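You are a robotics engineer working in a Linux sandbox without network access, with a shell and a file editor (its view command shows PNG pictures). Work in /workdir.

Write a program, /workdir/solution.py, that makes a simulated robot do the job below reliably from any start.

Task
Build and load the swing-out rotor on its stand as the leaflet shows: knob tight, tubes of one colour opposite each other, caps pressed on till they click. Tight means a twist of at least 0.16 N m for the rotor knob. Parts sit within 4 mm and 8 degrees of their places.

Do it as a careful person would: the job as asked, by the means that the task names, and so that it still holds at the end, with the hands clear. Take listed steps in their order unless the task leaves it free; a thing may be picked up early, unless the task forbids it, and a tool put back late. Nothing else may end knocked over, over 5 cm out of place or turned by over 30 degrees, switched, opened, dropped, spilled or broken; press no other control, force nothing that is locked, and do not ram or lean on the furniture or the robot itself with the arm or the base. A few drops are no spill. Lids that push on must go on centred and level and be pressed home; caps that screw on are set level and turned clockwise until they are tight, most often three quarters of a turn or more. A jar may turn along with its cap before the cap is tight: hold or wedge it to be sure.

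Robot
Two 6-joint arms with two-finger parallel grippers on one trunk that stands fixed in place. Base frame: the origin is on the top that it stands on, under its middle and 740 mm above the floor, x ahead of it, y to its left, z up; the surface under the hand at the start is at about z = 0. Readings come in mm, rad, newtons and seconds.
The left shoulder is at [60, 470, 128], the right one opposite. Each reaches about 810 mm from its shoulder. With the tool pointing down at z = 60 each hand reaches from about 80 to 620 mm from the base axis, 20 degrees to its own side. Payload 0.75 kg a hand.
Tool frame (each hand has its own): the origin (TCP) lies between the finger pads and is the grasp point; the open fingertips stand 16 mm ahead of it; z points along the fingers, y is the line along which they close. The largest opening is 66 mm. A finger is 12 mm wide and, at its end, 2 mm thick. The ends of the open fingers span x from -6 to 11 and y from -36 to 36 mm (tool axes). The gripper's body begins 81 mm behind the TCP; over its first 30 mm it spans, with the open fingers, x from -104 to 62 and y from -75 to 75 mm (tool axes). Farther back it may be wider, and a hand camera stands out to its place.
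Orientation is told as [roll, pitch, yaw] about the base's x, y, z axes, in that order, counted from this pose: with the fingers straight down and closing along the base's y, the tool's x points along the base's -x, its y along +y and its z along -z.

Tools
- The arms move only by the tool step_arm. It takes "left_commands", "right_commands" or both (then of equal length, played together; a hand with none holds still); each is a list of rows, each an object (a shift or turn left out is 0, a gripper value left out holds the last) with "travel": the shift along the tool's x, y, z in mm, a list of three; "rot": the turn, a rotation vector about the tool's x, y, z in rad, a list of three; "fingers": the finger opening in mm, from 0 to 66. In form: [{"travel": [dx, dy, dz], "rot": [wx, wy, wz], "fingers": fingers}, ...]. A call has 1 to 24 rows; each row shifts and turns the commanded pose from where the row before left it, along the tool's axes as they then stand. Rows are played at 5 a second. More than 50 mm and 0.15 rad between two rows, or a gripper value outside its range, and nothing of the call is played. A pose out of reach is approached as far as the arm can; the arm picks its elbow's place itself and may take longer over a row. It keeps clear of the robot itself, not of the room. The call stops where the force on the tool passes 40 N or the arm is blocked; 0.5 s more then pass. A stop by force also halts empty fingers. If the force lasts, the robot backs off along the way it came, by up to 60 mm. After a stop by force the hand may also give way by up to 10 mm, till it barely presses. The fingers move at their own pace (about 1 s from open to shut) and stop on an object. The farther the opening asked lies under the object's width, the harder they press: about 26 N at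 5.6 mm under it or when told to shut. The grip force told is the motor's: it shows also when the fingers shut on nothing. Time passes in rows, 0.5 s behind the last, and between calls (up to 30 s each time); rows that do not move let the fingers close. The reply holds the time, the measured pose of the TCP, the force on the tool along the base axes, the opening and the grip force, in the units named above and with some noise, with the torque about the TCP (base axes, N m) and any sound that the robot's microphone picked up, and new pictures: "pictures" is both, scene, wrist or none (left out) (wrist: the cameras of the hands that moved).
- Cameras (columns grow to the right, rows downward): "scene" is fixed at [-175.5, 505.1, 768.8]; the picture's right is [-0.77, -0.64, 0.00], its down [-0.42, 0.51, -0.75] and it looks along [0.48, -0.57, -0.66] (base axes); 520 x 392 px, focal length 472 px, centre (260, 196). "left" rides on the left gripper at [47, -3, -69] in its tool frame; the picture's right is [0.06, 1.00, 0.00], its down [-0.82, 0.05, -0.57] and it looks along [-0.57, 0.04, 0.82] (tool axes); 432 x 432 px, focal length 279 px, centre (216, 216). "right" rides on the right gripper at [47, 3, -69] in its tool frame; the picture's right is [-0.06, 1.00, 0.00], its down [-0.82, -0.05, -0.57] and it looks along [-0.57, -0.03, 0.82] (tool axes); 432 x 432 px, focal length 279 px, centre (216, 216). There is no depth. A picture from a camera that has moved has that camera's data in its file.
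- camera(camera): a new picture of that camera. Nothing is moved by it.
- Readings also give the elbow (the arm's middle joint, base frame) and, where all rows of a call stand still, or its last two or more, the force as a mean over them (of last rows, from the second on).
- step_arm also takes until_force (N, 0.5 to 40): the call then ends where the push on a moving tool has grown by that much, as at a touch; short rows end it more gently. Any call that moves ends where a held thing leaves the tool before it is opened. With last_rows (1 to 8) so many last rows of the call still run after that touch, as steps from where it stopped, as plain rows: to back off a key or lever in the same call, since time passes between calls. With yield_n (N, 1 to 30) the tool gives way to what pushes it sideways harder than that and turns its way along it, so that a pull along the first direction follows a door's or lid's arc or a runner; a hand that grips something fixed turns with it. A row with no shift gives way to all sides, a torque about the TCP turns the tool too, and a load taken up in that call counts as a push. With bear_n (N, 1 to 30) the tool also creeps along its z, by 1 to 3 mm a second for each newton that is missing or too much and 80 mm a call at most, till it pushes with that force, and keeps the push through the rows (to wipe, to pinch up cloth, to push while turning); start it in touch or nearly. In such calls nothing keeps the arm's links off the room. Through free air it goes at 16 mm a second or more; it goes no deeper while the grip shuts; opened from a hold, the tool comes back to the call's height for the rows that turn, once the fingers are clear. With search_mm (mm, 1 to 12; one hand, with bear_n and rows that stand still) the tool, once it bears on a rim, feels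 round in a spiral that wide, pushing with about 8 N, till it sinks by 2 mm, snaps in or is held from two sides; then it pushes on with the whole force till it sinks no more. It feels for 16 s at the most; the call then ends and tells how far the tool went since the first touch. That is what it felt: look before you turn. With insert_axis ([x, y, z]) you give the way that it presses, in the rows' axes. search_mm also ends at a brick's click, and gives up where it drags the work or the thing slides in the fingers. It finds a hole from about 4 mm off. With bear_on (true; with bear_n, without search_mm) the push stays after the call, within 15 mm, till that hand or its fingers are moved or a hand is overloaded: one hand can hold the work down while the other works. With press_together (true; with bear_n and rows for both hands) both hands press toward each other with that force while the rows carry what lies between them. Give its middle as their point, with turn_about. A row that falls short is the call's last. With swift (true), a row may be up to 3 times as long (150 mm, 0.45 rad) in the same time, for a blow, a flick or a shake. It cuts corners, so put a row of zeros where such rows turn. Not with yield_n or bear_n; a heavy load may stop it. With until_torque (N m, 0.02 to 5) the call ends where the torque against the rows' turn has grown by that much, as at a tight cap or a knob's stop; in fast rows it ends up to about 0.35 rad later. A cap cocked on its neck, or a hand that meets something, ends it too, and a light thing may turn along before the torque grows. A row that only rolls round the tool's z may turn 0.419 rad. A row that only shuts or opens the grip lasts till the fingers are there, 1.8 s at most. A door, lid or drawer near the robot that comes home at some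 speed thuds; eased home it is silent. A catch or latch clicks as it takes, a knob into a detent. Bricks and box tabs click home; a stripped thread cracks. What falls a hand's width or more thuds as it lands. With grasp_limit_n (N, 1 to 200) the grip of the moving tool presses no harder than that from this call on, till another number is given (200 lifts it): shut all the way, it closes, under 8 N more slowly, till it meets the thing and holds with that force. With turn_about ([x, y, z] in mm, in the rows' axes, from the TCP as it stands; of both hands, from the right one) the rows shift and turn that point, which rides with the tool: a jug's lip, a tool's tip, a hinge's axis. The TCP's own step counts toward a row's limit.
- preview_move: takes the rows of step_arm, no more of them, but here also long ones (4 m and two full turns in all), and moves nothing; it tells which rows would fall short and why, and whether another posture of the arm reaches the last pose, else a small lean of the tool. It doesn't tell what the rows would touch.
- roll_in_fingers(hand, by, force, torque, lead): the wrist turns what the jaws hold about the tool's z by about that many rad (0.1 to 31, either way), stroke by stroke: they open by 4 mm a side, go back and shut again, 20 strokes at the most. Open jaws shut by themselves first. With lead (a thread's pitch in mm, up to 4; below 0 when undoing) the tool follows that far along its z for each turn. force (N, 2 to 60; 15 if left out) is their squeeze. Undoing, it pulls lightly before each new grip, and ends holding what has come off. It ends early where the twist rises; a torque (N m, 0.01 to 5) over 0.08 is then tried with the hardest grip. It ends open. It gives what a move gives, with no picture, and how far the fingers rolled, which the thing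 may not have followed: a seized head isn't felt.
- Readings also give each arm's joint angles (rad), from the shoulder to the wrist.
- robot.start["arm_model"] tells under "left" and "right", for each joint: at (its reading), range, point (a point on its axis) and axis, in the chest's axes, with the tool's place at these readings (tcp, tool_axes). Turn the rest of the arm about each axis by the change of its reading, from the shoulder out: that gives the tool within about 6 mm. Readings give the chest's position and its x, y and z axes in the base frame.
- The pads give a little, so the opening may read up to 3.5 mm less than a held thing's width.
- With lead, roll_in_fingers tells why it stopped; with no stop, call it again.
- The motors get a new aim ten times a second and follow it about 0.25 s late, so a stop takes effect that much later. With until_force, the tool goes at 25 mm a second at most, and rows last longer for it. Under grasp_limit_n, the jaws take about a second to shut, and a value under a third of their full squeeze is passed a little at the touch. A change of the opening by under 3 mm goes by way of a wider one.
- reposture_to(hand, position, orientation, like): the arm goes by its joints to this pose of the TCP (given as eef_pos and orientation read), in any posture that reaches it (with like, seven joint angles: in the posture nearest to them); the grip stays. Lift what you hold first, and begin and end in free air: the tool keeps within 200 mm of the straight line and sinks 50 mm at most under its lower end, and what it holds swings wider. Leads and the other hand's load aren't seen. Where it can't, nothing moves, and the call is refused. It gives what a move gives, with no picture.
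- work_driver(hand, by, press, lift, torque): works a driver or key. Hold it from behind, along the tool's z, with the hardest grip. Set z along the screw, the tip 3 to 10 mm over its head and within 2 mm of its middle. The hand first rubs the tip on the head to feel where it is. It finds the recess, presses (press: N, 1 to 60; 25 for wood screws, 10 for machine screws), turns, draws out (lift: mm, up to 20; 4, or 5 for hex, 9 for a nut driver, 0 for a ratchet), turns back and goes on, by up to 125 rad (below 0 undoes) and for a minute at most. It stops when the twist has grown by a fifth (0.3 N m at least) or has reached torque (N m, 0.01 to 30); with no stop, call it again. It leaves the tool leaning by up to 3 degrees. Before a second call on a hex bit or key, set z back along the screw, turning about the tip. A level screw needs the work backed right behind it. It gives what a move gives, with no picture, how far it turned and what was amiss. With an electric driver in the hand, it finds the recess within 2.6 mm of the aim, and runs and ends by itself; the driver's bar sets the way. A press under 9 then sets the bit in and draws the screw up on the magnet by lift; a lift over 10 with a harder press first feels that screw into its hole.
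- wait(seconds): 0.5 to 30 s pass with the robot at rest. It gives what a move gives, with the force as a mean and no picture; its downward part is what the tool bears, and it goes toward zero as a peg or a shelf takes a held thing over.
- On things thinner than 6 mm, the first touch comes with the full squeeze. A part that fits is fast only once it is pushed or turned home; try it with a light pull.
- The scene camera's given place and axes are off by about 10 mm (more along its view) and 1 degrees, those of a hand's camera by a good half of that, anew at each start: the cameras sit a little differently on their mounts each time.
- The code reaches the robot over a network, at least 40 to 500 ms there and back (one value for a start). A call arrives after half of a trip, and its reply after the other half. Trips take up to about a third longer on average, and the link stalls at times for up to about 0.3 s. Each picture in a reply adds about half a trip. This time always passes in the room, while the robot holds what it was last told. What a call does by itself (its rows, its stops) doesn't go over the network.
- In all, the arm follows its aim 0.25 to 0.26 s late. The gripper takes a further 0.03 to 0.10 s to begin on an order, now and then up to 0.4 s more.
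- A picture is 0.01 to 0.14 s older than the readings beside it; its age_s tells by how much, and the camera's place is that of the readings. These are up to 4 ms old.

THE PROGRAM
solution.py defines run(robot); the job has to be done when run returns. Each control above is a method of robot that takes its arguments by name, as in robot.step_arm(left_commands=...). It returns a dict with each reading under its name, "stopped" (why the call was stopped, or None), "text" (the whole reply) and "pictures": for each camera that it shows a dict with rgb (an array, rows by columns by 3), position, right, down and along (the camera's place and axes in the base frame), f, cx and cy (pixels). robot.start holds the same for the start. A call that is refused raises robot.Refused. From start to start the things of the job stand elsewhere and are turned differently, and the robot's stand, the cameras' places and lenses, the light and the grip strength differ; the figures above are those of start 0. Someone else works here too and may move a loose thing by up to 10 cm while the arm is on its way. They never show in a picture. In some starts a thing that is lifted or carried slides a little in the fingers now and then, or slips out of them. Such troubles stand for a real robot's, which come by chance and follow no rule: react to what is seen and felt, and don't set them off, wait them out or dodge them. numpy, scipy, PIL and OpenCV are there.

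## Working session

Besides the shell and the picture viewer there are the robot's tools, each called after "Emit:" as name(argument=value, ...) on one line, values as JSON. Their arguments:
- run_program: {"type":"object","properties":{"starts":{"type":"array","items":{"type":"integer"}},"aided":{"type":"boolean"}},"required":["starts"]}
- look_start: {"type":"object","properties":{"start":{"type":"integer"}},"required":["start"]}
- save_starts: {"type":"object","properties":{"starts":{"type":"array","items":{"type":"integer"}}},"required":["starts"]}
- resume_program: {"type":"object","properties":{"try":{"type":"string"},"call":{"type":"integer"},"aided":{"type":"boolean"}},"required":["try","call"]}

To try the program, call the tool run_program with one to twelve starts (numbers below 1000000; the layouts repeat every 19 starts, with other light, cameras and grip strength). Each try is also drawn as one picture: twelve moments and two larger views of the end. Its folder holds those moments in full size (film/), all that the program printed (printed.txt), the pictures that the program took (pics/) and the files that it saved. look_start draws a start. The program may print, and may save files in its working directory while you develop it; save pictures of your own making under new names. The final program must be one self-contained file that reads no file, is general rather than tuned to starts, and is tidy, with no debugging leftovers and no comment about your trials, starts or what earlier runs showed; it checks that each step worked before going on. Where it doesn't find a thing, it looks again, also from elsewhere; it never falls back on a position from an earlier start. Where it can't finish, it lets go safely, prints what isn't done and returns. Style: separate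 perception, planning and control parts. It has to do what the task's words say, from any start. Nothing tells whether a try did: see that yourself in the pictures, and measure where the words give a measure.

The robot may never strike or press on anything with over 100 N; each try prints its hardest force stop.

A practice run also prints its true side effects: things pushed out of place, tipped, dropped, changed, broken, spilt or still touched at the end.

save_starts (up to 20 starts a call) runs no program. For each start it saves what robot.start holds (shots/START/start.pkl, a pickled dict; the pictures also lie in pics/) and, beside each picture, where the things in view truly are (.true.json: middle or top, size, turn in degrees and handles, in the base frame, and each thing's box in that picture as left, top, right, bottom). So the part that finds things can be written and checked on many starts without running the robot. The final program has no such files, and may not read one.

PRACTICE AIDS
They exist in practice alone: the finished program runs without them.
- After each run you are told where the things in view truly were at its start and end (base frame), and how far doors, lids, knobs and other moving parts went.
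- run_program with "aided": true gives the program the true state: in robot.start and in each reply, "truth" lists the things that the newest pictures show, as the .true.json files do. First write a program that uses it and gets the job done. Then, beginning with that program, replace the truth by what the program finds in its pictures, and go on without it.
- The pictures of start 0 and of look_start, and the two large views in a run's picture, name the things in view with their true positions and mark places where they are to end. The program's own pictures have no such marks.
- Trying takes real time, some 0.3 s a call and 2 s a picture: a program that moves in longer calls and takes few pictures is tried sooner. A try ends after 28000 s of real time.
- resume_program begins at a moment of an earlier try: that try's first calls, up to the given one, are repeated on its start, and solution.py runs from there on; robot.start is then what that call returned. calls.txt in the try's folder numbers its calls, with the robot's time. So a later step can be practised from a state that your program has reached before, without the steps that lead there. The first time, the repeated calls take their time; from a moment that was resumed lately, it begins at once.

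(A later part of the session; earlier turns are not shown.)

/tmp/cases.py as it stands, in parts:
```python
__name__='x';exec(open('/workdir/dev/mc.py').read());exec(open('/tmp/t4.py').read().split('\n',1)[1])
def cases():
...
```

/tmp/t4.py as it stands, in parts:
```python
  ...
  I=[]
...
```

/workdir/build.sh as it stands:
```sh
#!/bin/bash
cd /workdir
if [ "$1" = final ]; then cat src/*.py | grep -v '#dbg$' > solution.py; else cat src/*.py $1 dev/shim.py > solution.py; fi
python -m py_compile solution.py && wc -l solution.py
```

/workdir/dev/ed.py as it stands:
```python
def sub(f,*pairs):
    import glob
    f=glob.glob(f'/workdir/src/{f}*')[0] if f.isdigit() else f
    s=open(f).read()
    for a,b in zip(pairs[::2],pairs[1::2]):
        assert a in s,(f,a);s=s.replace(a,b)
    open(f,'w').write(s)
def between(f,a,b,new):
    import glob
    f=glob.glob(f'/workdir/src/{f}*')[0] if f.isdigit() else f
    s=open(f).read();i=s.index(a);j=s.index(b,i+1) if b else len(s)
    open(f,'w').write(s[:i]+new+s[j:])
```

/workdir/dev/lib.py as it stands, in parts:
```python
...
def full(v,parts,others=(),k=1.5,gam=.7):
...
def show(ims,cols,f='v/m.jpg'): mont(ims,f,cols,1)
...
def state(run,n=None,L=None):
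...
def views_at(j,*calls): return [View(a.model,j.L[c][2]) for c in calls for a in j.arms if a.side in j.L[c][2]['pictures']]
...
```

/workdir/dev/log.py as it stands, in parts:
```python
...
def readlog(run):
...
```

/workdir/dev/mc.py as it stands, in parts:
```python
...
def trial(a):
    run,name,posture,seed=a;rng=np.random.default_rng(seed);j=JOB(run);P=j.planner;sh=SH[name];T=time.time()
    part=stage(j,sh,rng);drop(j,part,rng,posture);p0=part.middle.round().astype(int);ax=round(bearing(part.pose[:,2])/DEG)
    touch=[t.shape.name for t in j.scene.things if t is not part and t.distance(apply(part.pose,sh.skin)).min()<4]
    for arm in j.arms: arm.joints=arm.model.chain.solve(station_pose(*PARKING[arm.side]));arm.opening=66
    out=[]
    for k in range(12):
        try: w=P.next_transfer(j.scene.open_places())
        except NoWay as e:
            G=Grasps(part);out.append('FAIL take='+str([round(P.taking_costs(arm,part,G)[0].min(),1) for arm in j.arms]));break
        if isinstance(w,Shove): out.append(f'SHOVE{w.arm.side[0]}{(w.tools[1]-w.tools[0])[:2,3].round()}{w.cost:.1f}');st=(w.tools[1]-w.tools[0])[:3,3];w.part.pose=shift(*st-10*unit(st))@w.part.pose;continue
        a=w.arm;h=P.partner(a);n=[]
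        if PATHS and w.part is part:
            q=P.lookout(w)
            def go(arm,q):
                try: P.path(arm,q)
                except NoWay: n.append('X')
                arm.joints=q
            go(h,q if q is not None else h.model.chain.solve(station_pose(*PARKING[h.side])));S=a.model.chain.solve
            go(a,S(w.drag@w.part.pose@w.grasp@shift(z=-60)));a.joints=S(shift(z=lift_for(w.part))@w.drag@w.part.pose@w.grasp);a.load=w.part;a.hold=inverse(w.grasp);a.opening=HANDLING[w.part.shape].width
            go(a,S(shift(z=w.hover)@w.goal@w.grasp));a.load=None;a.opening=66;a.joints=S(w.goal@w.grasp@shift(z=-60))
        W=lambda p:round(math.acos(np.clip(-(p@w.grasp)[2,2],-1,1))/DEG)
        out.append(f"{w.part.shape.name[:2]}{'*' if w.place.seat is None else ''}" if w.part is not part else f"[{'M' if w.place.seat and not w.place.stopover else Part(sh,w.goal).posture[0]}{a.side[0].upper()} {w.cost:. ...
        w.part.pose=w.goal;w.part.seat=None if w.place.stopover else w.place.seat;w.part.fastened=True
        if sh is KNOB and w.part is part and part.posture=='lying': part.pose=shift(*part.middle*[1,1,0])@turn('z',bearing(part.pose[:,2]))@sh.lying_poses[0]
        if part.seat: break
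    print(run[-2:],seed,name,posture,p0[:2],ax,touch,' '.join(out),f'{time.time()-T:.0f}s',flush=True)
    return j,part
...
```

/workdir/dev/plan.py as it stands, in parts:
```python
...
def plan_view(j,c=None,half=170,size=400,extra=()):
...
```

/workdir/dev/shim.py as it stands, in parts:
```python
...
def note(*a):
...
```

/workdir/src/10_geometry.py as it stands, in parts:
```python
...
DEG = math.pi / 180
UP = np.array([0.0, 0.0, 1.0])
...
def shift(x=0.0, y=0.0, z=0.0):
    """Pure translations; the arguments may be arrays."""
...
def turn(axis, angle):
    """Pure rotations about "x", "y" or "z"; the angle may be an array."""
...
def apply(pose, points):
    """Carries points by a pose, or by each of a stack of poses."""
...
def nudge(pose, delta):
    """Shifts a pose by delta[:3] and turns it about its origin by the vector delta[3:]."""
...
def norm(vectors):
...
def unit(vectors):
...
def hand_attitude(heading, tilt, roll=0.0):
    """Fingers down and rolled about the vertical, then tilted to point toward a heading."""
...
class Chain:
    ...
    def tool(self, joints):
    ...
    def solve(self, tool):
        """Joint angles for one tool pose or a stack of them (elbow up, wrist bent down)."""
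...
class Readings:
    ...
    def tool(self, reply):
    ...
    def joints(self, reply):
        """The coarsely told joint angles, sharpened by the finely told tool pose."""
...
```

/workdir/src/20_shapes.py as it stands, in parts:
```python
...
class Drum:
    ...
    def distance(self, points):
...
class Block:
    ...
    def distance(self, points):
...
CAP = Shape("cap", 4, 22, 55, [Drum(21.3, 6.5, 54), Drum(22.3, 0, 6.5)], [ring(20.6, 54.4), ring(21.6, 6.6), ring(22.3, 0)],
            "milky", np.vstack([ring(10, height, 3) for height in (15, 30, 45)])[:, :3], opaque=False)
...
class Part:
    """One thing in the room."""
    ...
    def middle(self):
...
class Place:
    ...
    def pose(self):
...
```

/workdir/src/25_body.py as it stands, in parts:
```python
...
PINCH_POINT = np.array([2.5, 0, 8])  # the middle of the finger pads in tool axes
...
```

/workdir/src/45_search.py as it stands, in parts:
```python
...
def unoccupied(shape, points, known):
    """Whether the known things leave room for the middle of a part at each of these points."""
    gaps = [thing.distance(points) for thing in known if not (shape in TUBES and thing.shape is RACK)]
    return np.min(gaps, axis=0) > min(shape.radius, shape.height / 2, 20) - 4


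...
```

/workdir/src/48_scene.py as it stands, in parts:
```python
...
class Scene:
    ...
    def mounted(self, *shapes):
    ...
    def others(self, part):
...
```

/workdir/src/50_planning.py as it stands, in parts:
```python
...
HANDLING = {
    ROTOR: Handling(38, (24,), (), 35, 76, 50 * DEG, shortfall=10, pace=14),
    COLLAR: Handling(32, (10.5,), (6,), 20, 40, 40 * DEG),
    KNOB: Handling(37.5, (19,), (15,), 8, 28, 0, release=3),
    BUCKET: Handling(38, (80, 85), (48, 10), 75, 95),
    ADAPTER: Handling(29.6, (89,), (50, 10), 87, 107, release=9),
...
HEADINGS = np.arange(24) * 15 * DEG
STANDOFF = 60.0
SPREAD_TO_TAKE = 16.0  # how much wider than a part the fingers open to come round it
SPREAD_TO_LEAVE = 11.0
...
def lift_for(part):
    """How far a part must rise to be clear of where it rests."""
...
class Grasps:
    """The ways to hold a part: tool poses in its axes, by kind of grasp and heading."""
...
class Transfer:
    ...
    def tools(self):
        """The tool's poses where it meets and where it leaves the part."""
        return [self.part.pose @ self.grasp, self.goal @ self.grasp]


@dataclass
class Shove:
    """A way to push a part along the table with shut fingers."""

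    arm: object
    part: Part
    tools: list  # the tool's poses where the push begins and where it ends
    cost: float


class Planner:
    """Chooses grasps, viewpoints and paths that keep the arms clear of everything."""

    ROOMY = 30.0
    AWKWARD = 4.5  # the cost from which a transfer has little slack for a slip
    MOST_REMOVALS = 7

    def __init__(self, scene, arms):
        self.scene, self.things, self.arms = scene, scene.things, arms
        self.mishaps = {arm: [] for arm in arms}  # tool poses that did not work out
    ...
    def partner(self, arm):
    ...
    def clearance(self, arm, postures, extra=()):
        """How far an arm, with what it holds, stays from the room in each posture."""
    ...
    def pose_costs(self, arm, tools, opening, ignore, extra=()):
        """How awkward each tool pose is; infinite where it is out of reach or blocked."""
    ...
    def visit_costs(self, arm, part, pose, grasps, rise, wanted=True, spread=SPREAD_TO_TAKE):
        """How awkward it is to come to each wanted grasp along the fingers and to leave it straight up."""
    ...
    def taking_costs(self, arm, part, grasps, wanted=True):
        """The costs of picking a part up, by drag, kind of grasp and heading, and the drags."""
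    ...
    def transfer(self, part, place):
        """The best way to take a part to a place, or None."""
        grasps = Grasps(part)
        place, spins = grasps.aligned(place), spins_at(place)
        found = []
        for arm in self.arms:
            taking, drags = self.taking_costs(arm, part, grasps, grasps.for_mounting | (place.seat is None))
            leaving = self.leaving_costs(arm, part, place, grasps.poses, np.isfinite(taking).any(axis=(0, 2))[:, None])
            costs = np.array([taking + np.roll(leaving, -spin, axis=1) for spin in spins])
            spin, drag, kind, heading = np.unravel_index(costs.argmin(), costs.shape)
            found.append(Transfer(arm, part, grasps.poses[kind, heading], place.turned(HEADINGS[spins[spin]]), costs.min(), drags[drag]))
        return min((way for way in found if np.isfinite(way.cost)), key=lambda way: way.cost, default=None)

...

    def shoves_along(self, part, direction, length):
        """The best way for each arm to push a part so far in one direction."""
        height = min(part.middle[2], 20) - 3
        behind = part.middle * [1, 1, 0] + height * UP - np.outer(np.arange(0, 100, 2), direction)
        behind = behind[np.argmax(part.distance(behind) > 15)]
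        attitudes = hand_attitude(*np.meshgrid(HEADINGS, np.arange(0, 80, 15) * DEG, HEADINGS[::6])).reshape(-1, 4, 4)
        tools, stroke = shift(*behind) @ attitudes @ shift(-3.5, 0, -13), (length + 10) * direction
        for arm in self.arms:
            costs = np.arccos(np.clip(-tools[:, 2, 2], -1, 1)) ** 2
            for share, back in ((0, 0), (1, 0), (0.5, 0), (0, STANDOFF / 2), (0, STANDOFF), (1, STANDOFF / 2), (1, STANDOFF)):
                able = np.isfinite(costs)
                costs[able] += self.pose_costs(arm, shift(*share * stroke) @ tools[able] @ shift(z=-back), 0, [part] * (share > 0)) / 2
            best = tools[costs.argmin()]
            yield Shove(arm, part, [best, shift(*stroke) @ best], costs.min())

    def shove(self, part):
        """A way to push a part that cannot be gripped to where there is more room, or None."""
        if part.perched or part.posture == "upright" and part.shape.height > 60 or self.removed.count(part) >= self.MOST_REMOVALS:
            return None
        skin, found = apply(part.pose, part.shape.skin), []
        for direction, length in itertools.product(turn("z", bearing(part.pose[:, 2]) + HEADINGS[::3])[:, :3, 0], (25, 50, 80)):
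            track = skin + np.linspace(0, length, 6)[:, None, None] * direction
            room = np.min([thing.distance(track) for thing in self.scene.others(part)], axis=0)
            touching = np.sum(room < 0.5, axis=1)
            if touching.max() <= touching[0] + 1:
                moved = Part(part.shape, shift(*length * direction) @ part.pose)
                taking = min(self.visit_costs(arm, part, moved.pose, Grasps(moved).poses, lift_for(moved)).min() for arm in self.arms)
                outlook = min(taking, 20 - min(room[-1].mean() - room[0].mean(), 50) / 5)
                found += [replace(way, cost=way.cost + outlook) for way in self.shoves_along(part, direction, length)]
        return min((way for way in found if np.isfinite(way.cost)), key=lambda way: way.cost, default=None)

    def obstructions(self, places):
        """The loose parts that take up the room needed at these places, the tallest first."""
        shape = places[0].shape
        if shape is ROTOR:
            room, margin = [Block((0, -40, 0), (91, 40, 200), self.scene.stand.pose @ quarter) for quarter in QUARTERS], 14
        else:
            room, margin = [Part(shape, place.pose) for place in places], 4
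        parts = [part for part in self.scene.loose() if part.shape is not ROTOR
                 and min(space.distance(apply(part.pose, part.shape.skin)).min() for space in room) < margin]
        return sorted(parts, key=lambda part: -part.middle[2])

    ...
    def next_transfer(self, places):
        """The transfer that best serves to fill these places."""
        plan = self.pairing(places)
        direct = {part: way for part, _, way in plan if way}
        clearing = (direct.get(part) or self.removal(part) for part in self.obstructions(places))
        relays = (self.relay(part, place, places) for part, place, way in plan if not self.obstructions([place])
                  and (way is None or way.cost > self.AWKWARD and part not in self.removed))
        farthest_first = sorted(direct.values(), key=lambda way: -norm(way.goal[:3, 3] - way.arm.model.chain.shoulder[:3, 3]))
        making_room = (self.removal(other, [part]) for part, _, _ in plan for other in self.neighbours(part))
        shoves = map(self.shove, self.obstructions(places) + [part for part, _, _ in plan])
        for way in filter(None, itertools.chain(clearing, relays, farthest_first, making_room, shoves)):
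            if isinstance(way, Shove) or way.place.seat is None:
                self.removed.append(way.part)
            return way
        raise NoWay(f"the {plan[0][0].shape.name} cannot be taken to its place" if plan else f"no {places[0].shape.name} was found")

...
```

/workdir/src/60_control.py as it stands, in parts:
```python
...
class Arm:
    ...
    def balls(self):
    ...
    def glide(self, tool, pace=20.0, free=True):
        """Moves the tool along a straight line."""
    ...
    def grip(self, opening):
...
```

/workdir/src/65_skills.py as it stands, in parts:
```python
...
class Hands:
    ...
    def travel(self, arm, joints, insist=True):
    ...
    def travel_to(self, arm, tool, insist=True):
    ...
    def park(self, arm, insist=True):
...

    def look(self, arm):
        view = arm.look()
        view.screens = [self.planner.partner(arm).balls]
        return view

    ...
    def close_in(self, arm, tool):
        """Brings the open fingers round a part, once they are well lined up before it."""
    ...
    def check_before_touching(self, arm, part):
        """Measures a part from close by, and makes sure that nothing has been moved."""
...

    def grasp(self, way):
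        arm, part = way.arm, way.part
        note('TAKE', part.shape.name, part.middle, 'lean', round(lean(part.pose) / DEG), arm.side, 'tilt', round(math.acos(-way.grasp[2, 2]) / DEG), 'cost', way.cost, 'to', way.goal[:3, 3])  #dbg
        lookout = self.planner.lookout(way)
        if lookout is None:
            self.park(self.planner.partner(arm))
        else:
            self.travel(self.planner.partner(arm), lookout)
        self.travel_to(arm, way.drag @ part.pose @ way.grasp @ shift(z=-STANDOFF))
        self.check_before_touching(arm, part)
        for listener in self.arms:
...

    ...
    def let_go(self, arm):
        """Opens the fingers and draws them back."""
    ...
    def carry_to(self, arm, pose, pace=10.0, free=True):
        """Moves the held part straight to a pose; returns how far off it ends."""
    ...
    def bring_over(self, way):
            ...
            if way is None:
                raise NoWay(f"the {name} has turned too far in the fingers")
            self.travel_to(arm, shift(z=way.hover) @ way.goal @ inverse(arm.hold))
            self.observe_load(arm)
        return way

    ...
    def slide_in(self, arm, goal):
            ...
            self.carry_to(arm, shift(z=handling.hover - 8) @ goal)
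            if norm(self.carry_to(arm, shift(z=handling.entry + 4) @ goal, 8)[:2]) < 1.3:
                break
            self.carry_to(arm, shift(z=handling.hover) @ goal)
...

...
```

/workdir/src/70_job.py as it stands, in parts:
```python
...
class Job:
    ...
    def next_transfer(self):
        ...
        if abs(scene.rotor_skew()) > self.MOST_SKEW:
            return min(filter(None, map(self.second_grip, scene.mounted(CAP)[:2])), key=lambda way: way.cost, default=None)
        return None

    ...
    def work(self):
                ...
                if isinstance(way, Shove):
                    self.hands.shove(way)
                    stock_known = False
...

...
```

View /workdir/v/m.jpg

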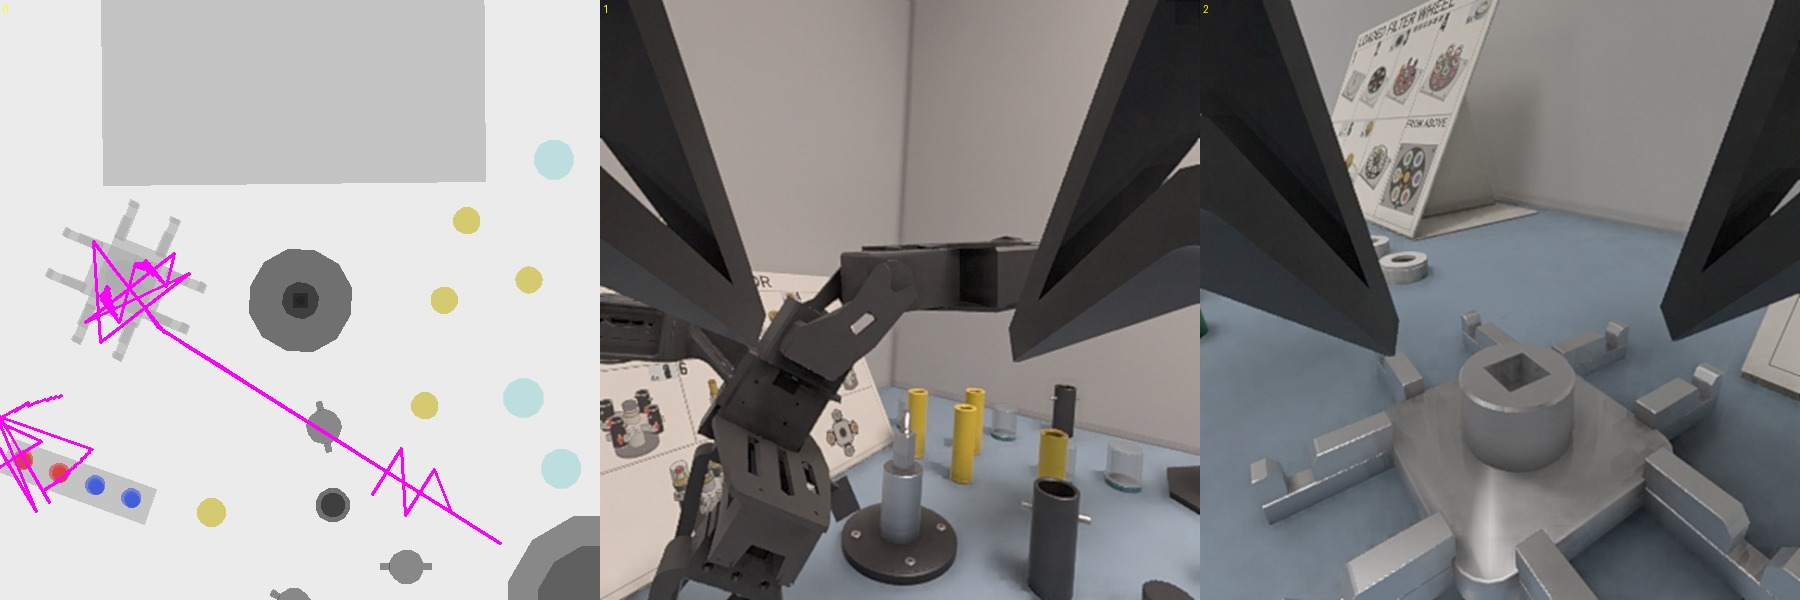

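```bash
cd /workdir; sed -i "1a exec(open('/workdir/dev/plan.py').read().split('\\\\n',1)[1])" /tmp/cases.py; sed -i 's/N=6000/N=20000/' /tmp/t5.py; OMP_NUM_THREADS=1 python /tmp/t5.py | cut -c1-900
```

```text
021_start78 adapter [ 462.63 -157.85   14.41]
    right 50 3.1 h46 tilt3 askew23 yaw13 aside-6 depth13
021_start78 adapter [ 465.07 -140.38   14.81]
    right 7 3.8 h36 tilt3 askew32 yaw10 aside3 depth14
021_start79 adapter [ 436.77 -253.97   14.29]
    right 193 1.4 h50 tilt18 askew16 yaw8 aside1 depth11
021_start76 adapter [ 436.3  -186.12   13.57]
    right 261 1.1 h60 tilt-5 askew10 yaw4 aside-4 depth8
020_start68 adapter [ 159.51 -471.26   13.71]
019_start57 bucket [ 433.19 -132.49   17.93]
    right 16 1.8 h8 tilt40 askew-5 yaw-5 aside-2 depth13
018_start55 bucket [ 470.77 -143.64   18.73]
    right 7 4.2 h66 tilt21 askew30 yaw10 aside-9 depth12
018_start38 blue tube [334.4  -20.6    8.91]
    left 14 2.4 h22 tilt43 askew8 yaw10 aside-3 depth14
018_start55 blue tube [465.47 -18.48   8.91]
    left 7 3.6 h83 tilt10 askew-22 yaw7 aside-3 depth16
018_start47 blue tube [ 292.38 -161.93    8.91]
    right 105 2.1 h40 tilt3 askew-13 yaw-1 aside2 depth14
```

View /workdir/v/m.jpg

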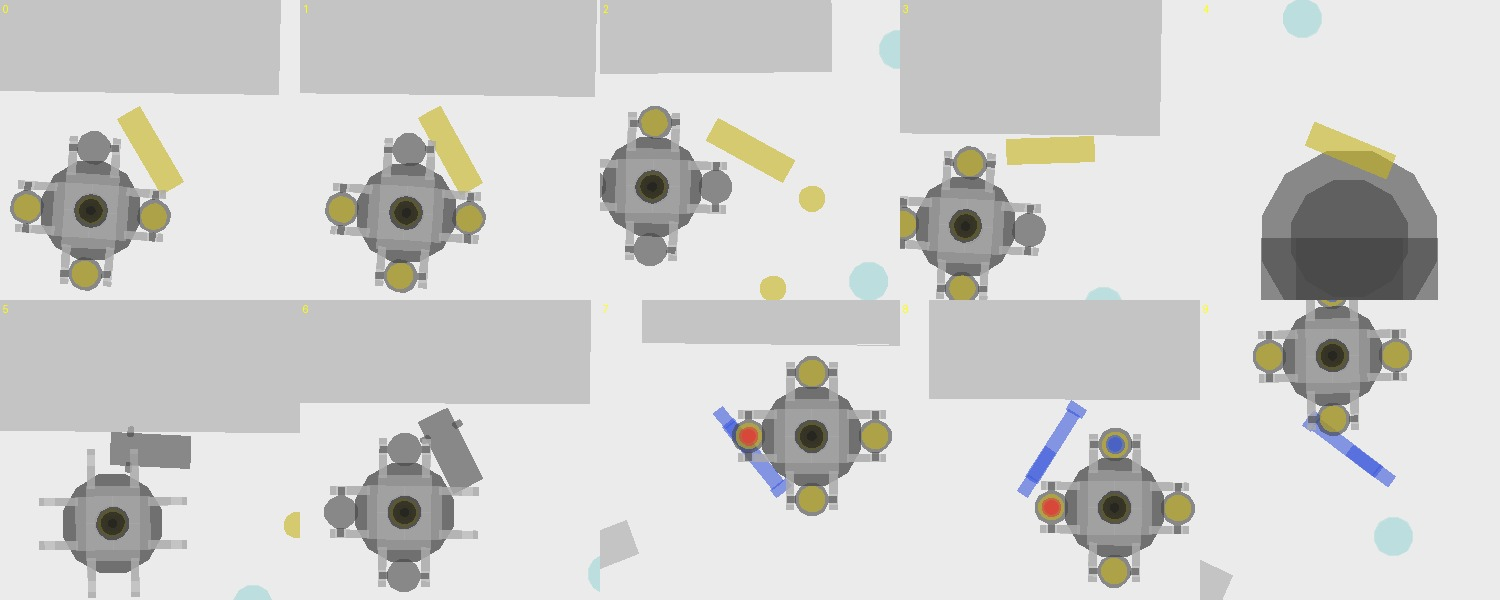

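```bash
cd /workdir; cat > /tmp/e.py <<'EOF'
exec(open('/workdir/dev/ed.py').read())
between('50','    def shoves_along','    def obstructions','''    def rough_grips(self, arm, part, count=40000):
        """Tool poses that get hold of a part somehow, if need be aslant and by the fingertips, with their costs."""
        height, heading, tilt, roll, aside, short = self.chance.uniform(
            [3, 0, 0, 0, -10, 0], [part.shape.height - 3, 2 * math.pi, 75 * DEG, 2 * math.pi, 10, 7], (count, 6)).T
        tools = (shift(*apply(part.pose, np.outer(height, UP)).T) @ hand_attitude(heading, tilt, roll)
                 @ shift(*-PINCH_POINT) @ shift(0, aside, -short))
        closing = tools[:, :3, 1]
        costs = (closing @ part.pose[:3, 2] / 0.3) ** 2 + (closing[:, 2] / 0.5) ** 2 + (aside / 8) ** 2 + (short / 6) ** 2
        for back in (0, STANDOFF / 2, STANDOFF):
            tools, costs = tools[costs < 6], costs[costs < 6]
            costs += self.pose_costs(arm, tools @ shift(z=-back), HANDLING[part.shape].width + SPREAD_TO_TAKE, [part]) / 2
        best = np.argsort(costs)[:60]
        return tools[best], costs[best]

    def ways_out(self, part):
        """Strokes along the table that take a part to more room, each with how hard it is to pick up there."""
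        skin = apply(part.pose, part.shape.skin)
        for direction, length in itertools.product(turn("z", HEADINGS[::2])[:, :3, 0], (25, 50, 80)):
            track = skin + np.linspace(0, length, 6)[:, None, None] * direction
            room = np.min([thing.distance(track) for thing in self.scene.others(part)], axis=0)
            touching, gain = np.sum(room < 0.5, axis=1), room[-1].mean() - room[0].mean()
            if touching.max() <= touching[0] + 3 and gain > 0:
                moved = Part(part.shape, shift(*length * direction) @ part.pose)
                taking = min(self.visit_costs(arm, part, moved.pose, Grasps(moved).poses, lift_for(moved)).min()
                             for arm in self.arms)
                yield length * direction + 2 * UP, min(taking, 20) - min(gain, 50) / 10

    def tug(self, part):
        """A way to drag a low part that cannot be picked up to where there is more room, or None."""
        if part.middle[2] > 42 or self.removed.count(part) >= self.MOST_REMOVALS:
            return None
        grips, found = {arm: self.rough_grips(arm, part) for arm in self.arms}, []
        for (stroke, outlook), (arm, (tools, costs)) in itertools.product(self.ways_out(part), grips.items()):
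            for share, back in ((0.5, 0), (1, 0), (1, STANDOFF / 2), (1, STANDOFF)):
                poses = shift(*share * stroke) @ tools @ shift(z=-back)
                costs = costs + self.pose_costs(arm, poses, HANDLING[part.shape].width + SPREAD_TO_LEAVE, [part]) / 2
            found += [Tug(arm, part, [tool, shift(*stroke) @ tool], cost + outlook) for tool, cost in zip(tools, costs)]
        return cheapest(found)

''')
sub('50','''class Shove:
    """A way to push a part along the table with shut fingers."""''','''class Tug:
    """A way to drag a part along the table."""''','where the push begins and where it ends','where it meets and where it leaves the part',
'''class Planner:
''','''def cheapest(ways):
    """The best of those ways that can be taken, or None."""
    return min((way for way in ways if way and np.isfinite(way.cost)), key=lambda way: way.cost, default=None)


class Planner:
''','''        return min((way for way in found if np.isfinite(way.cost)), key=lambda way: way.cost, default=None)''','        return cheapest(found)',
'shoves = map(self.shove,','tugs = map(self.tug,','making_room, shoves','making_room, tugs','Shove','Tug')
between('65','    def shove(','    def grasp(','''    def tug(self, way):
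        """Drags a part along the table and leaves it there."""
        arm, part, expected = way.arm, way.part, way.part.middle
        note('NB TUG', part.shape.name, part.middle, arm.side, (way.tools[1] - way.tools[0])[:3, 3], way.cost)  #dbg
        self.park(self.planner.partner(arm))
        self.travel_to(arm, way.tools[0] @ shift(z=-STANDOFF))
        self.check_before_touching(arm, part)
        start, end = shift(*part.middle - expected) @ way.tools
        arm.grip(HANDLING[part.shape].width + SPREAD_TO_TAKE)
        self.close_in(arm, start)
        arm.grip(0)
        arm.glide(end, 8, free=False)
        self.let_go(arm)

''')
sub('70','Shove','Tug','hands.shove','hands.tug','min(filter(None, map(self.second_grip, scene.mounted(CAP)[:2])), key=lambda way: way.cost, default=None)','cheapest(map(self.second_grip, scene.mounted(CAP)[:2]))')
sub('/workdir/dev/mc.py','Shove','Tug','st-10*unit(st)','st*[1,1,0]')
sub('/workdir/dev/shoves.py','s.shove','s.tug')
EOF
python /tmp/e.py
cat > /tmp/t5.py <<'EOF'
exec(open('/tmp/cases.py').read())
for run,j,part in cases():
    P=j.planner;print(run,part.shape.name,part.middle)
    for k in range(3):
        t=time.time();w=P.tug(part)
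        if not w: print('   none');break
        st=(w.tools[1]-w.tools[0])[:3,3];part.pose=shift(*st*[1,1,0])@part.pose;c=min(P.taking_costs(a,part,Grasps(part))[0].min() for a in j.arms)
        print('  ',w.arm.side,st,round(w.cost,1),w.tools[0][:3,2],w.tools[0][:3,1]@part.pose[:3,2],'take',round(c,1),round(time.time()-t))
        if c<4: break
EOF
OMP_NUM_THREADS=1 python /tmp/t5.py | cut -c1-900
```

```text
021_start78 adapter [ 462.63 -157.85   14.41]
   right [-40.   -69.28   2.  ] 1.0 [-0.26  0.42 -0.87] 0.16682571464665 take 2.0 9
021_start78 adapter [ 465.07 -140.38   14.81]
   right [  0. -80.   2.] 5.6 [-0.42  0.36 -0.83] -0.5952700650262314 take 2.5 7
021_start79 adapter [ 436.77 -253.97   14.29]
   right [ 40.   -69.28   2.  ] 1.7 [-0.34 -0.09 -0.93] 0.18390915182407078 take 0.7 9
021_start76 adapter [ 436.3  -186.12   13.57]
   right [-40.   -69.28   2.  ] -1.2 [ 0.1   0.26 -0.96] -0.033944334248080375 take 0.6 14
020_start68 adapter [ 159.51 -471.26   13.71]
   none
019_start57 bucket [ 433.19 -132.49   17.93]
   right [-12.5  -21.65   2.  ] 5.2 [-0.01  0.4  -0.92] -0.3002528285448213 take 2.5 7
018_start55 bucket [ 470.77 -143.64   18.73]
   right [-40.   -69.28   2.  ] 1.6 [-0.19  0.45 -0.87] 0.1529836005092833 take 2.3 5
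018_start38 blue tube [334.4  -20.6    8.91]
   left [ 0. 80.  2.] -0.9 [-0.32 -0.51 -0.79] 0.3215699783493807 take 2.2 11
018_start55 blue tube [465.47 -18.48   8.91]
   left [ 0. 80.  2.] 6.3 [ 0.25 -0.5  -0.83] -0.5579754407151707 take 2.8 4
018_start47 blue tube [ 292.38 -161.93    8.91]
   right [-69.28  40.     2.  ] -0.6 [ 0.34  0.15 -0.93] 0.0673784550570965 take 1.8 7
```

```bash
cd /workdir; cat > /tmp/t5.py <<'EOF'
exec(open('/workdir/dev/plan.py').read())
R='021_start81';L=readlog(R)
for n in range(1299,1305):
    j=state(R,n,L);a=j.arms[1];print(n,L[n][0],len(L[n][1].get('right_commands',[])),a.tool[:3,3],a.tool[:3,2],a.joints,L[n][2]['right_force'],j.planner.clearance(a,a.joints[None],[j.arms[0].balls]), j.arms[0].tool[:3,3],a.command-a.joints)
j=state(R,1301,L);a=j.arms[1];T=a.told.tool(a.command)
for r in L[1302][1]['right_commands']:
    T=T@nudge(np.eye(4),r['travel']+r['rot']);q=a.told.solve(T);print(T[:3,3],q,j.planner.clearance(a,q[None],[j.arms[0].balls]))
j=state(R,1302,L);show([plan_view(j,None,330,600,[j.arms[1].balls.centres,j.arms[0].balls.centres])]+[cv2.resize(full(v,[]),(600,600)) for v in views_at(j,1299,1300)],3)
EOF
OMP_NUM_THREADS=1 python /tmp/t5.py | cut -c1-900
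```

```text
1299 step_arm 0 [266.03 -87.   179.54] [ 0.95  0.09 -0.29] [ 1.53  0.21  1.97 -1.41  1.3  -0.93] [1.2, -1.4, -1.6] [-2.7] [187.98  -8.28 250.19] [ 0.   -0.02 -0.01 -0.    0.    0.  ]
1300 step_arm 1 [266.01 -86.87 179.76] [ 0.95  0.09 -0.29] [ 1.53  0.21  1.97 -1.42  1.29 -0.93] [1.0, 0.3, -1.8] [-2.96] [187.98  -8.28 250.19] [ 0.   -0.02 -0.01 -0.    0.    0.  ]
1301 step_arm 3 [265.75 -87.5  193.94] [ 0.95  0.09 -0.3 ] [ 1.53  0.19  1.95 -1.4   1.31 -1.  ] [0.8, 0.0, -6.2] [-10.12] [187.42  -8.97 250.13] [ 0.   -0.03 -0.02 -0.    0.   -0.01]
1302 step_arm 18 [ 213.51 -116.66  128.95] [ 0.61 -0.   -0.79] [ 1.48  0.1   1.94 -0.74  1.16 -1.38] [-0.1, 0.3, -1.8] [-2.15] [187.31  -8.73 249.98] [ 0.   -0.03 -0.02 -0.    0.   -0.01]
1303 step_arm 2 [ 215.78 -115.02  132.71] [ 0.62  0.01 -0.78] [ 1.49  0.1   1.93 -0.76  1.16 -1.37] [0.3, 0.1, -3.5] [2.61] [187.3   -8.73 250.07] [ 0.   -0.03 -0.02  0.02  0.   -0.02]
1304 step_arm 6 [ 180.67 -114.22  179.55] [ 0.64  0.   -0.77] [ 1.59  0.04  1.85 -0.73  1.34 -1.38] [0.2, 0.3, -2.4] [-0.17] [187.3   -8.85 250.17] [ 0.   -0.03 -0.02  0.02  0.   -0.03]
[267.25 -86.08 206.03] [ 1.52  0.16  1.93 -1.37  1.3  -1.02] [-7.85]
[266.07 -92.93 193.88] [ 1.52  0.16  1.94 -1.32  1.29 -1.05] [-8.04]
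[ 263.16 -100.41  179.25] [ 1.51  0.15  1.95 -1.23  1.28 -1.09] [-2.05]
[ 258.8  -107.5   165.04] [ 1.5   0.15  1.95 -1.14  1.26 -1.14] [-2.]
[ 253.01 -114.09  151.35] [ 1.49  0.15  1.95 -1.06  1.24 -1.18] [-0.72]
[ 245.88 -120.06  138.32] [ 1.48  0.14  1.96 -0.97  1.23 -1.23] [5.76]
[ 237.46 -125.33  126.06] [ 1.48  0.14  1.96 -0.88  1.21 -1.27] [6.52]
[ 227.86 -129.81  114.68] [ 1.47  0.14  1.96 -0.79  1.19 -1.32] [12.31]
[ 217.2  -133.39  104.31] [ 1.46  0.13  1.97 -0.7   1.18 -1.37] [11.5]
[ 205.62 -135.99   95.05] [ 1.45  0.13  1.97 -0.6   1.16 -1.41] [16.82]
[ 193.26 -137.56   87.  ] [ 1.44  0.13  1.98 -0.51  1.14 -1.46] [25.37]
[ 180.3  -138.04   80.26] [ 1.43  0.12  1.98 -0.42  1.12 -1.51] [30.]
[ 166.93 -137.37   74.89] [ 1.42  0.12  1.98 -0.32  1.11 -1.56] [30.]
[ 153.36 -135.55   70.96] [ 1.41  0.12  1.99 -0.23  1.09 -1.61] [30.]
[ 139.77 -132.56   68.52] [ 1.4   0.11  1.99 -0.13  1.07 -1.66] [30.]
[ 126.4  -128.42   67.59] [ 1.39  0.11  1.99 -0.03  1.05 -1.71] [30.]
[ 117.94 -125.13   67.81] [ 1.39  0.11  2.    0.03  1.04 -1.74] [30.]
[ 114.12 -123.45   68.12] [ 1.38  0.11  2.    0.06  1.03 -1.76] [30.]
```

View /workdir/v/m.jpg

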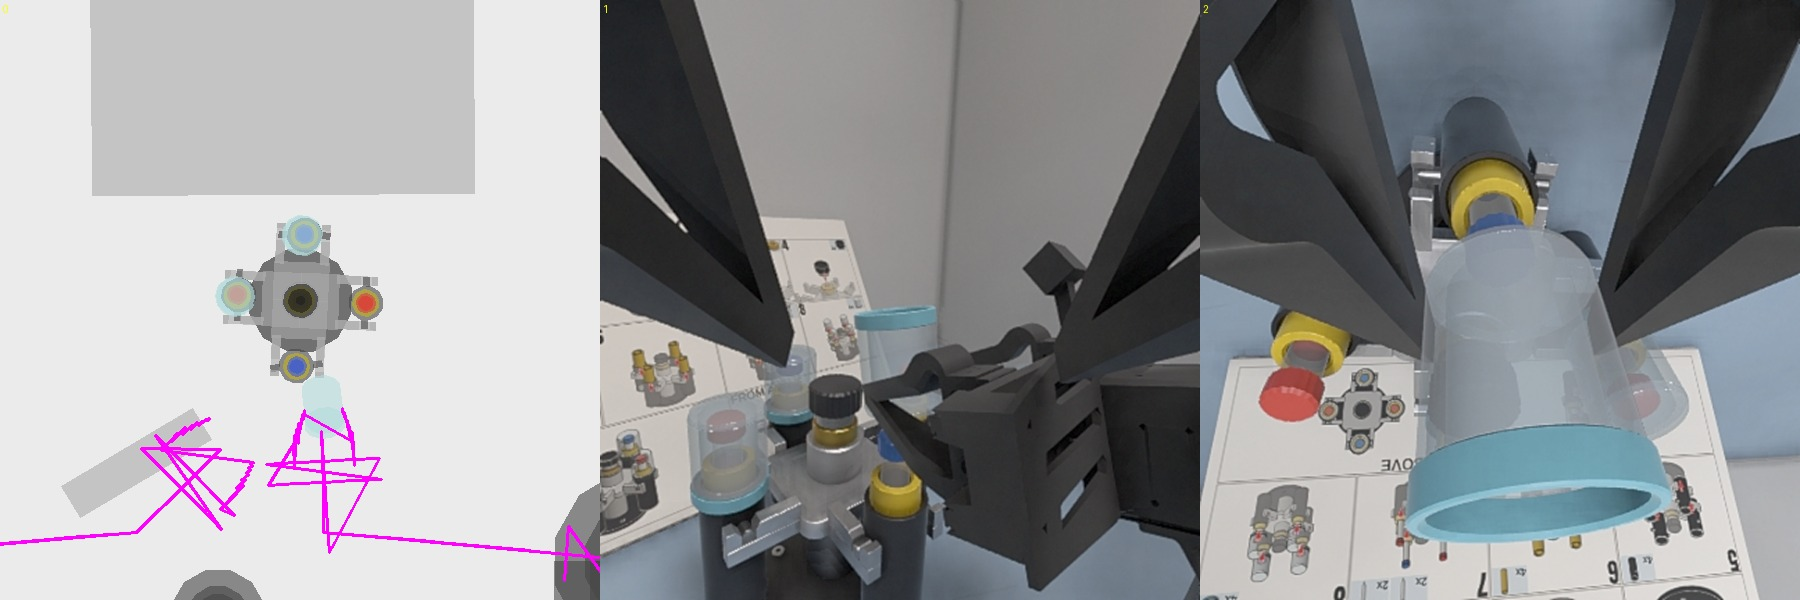

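```bash
cd /workdir; cat > /tmp/e.py <<'EOF'
exec(open('/workdir/dev/ed.py').read())
sub('65','''        lookout = self.planner.lookout(way)
        if lookout is None:
            self.park(self.planner.partner(arm))
        else:
            self.travel(self.planner.partner(arm), lookout)
''','''        self.stand_by(way)
''','''    def look(self, arm):
''','''    def stand_by(self, way):
        """Takes the other arm out of the way of a transfer, if possible to where it can watch."""
        partner, lookout = self.planner.partner(way.arm), self.planner.lookout(way)
        if lookout is None:
            self.park(partner)
        else:
            self.travel(partner, lookout)

    def look(self, arm):
''','''has turned too far in the fingers")
''','''has turned too far in the fingers")
            self.stand_by(way)
''','''            if norm(self.carry_to(arm, shift(z=handling.entry + 4) @ goal, 8)[:2]) < 1.3:
''','''            miss = self.carry_to(arm, shift(z=handling.entry + 4) @ goal, 8)
            if miss[2] > 14:
                return False
            if norm(miss[:2]) < 1.3:
''')
sub('45','''    return np.min(gaps, axis=0) > min(shape.radius, shape.height / 2, 20) - 4''','''    return np.min(gaps, axis=0) > 0.8 * min(shape.radius, shape.height / 2, 20) - 3''')
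EOF
python /tmp/e.py; ./build.sh
```

```text
2763 solution.py
```

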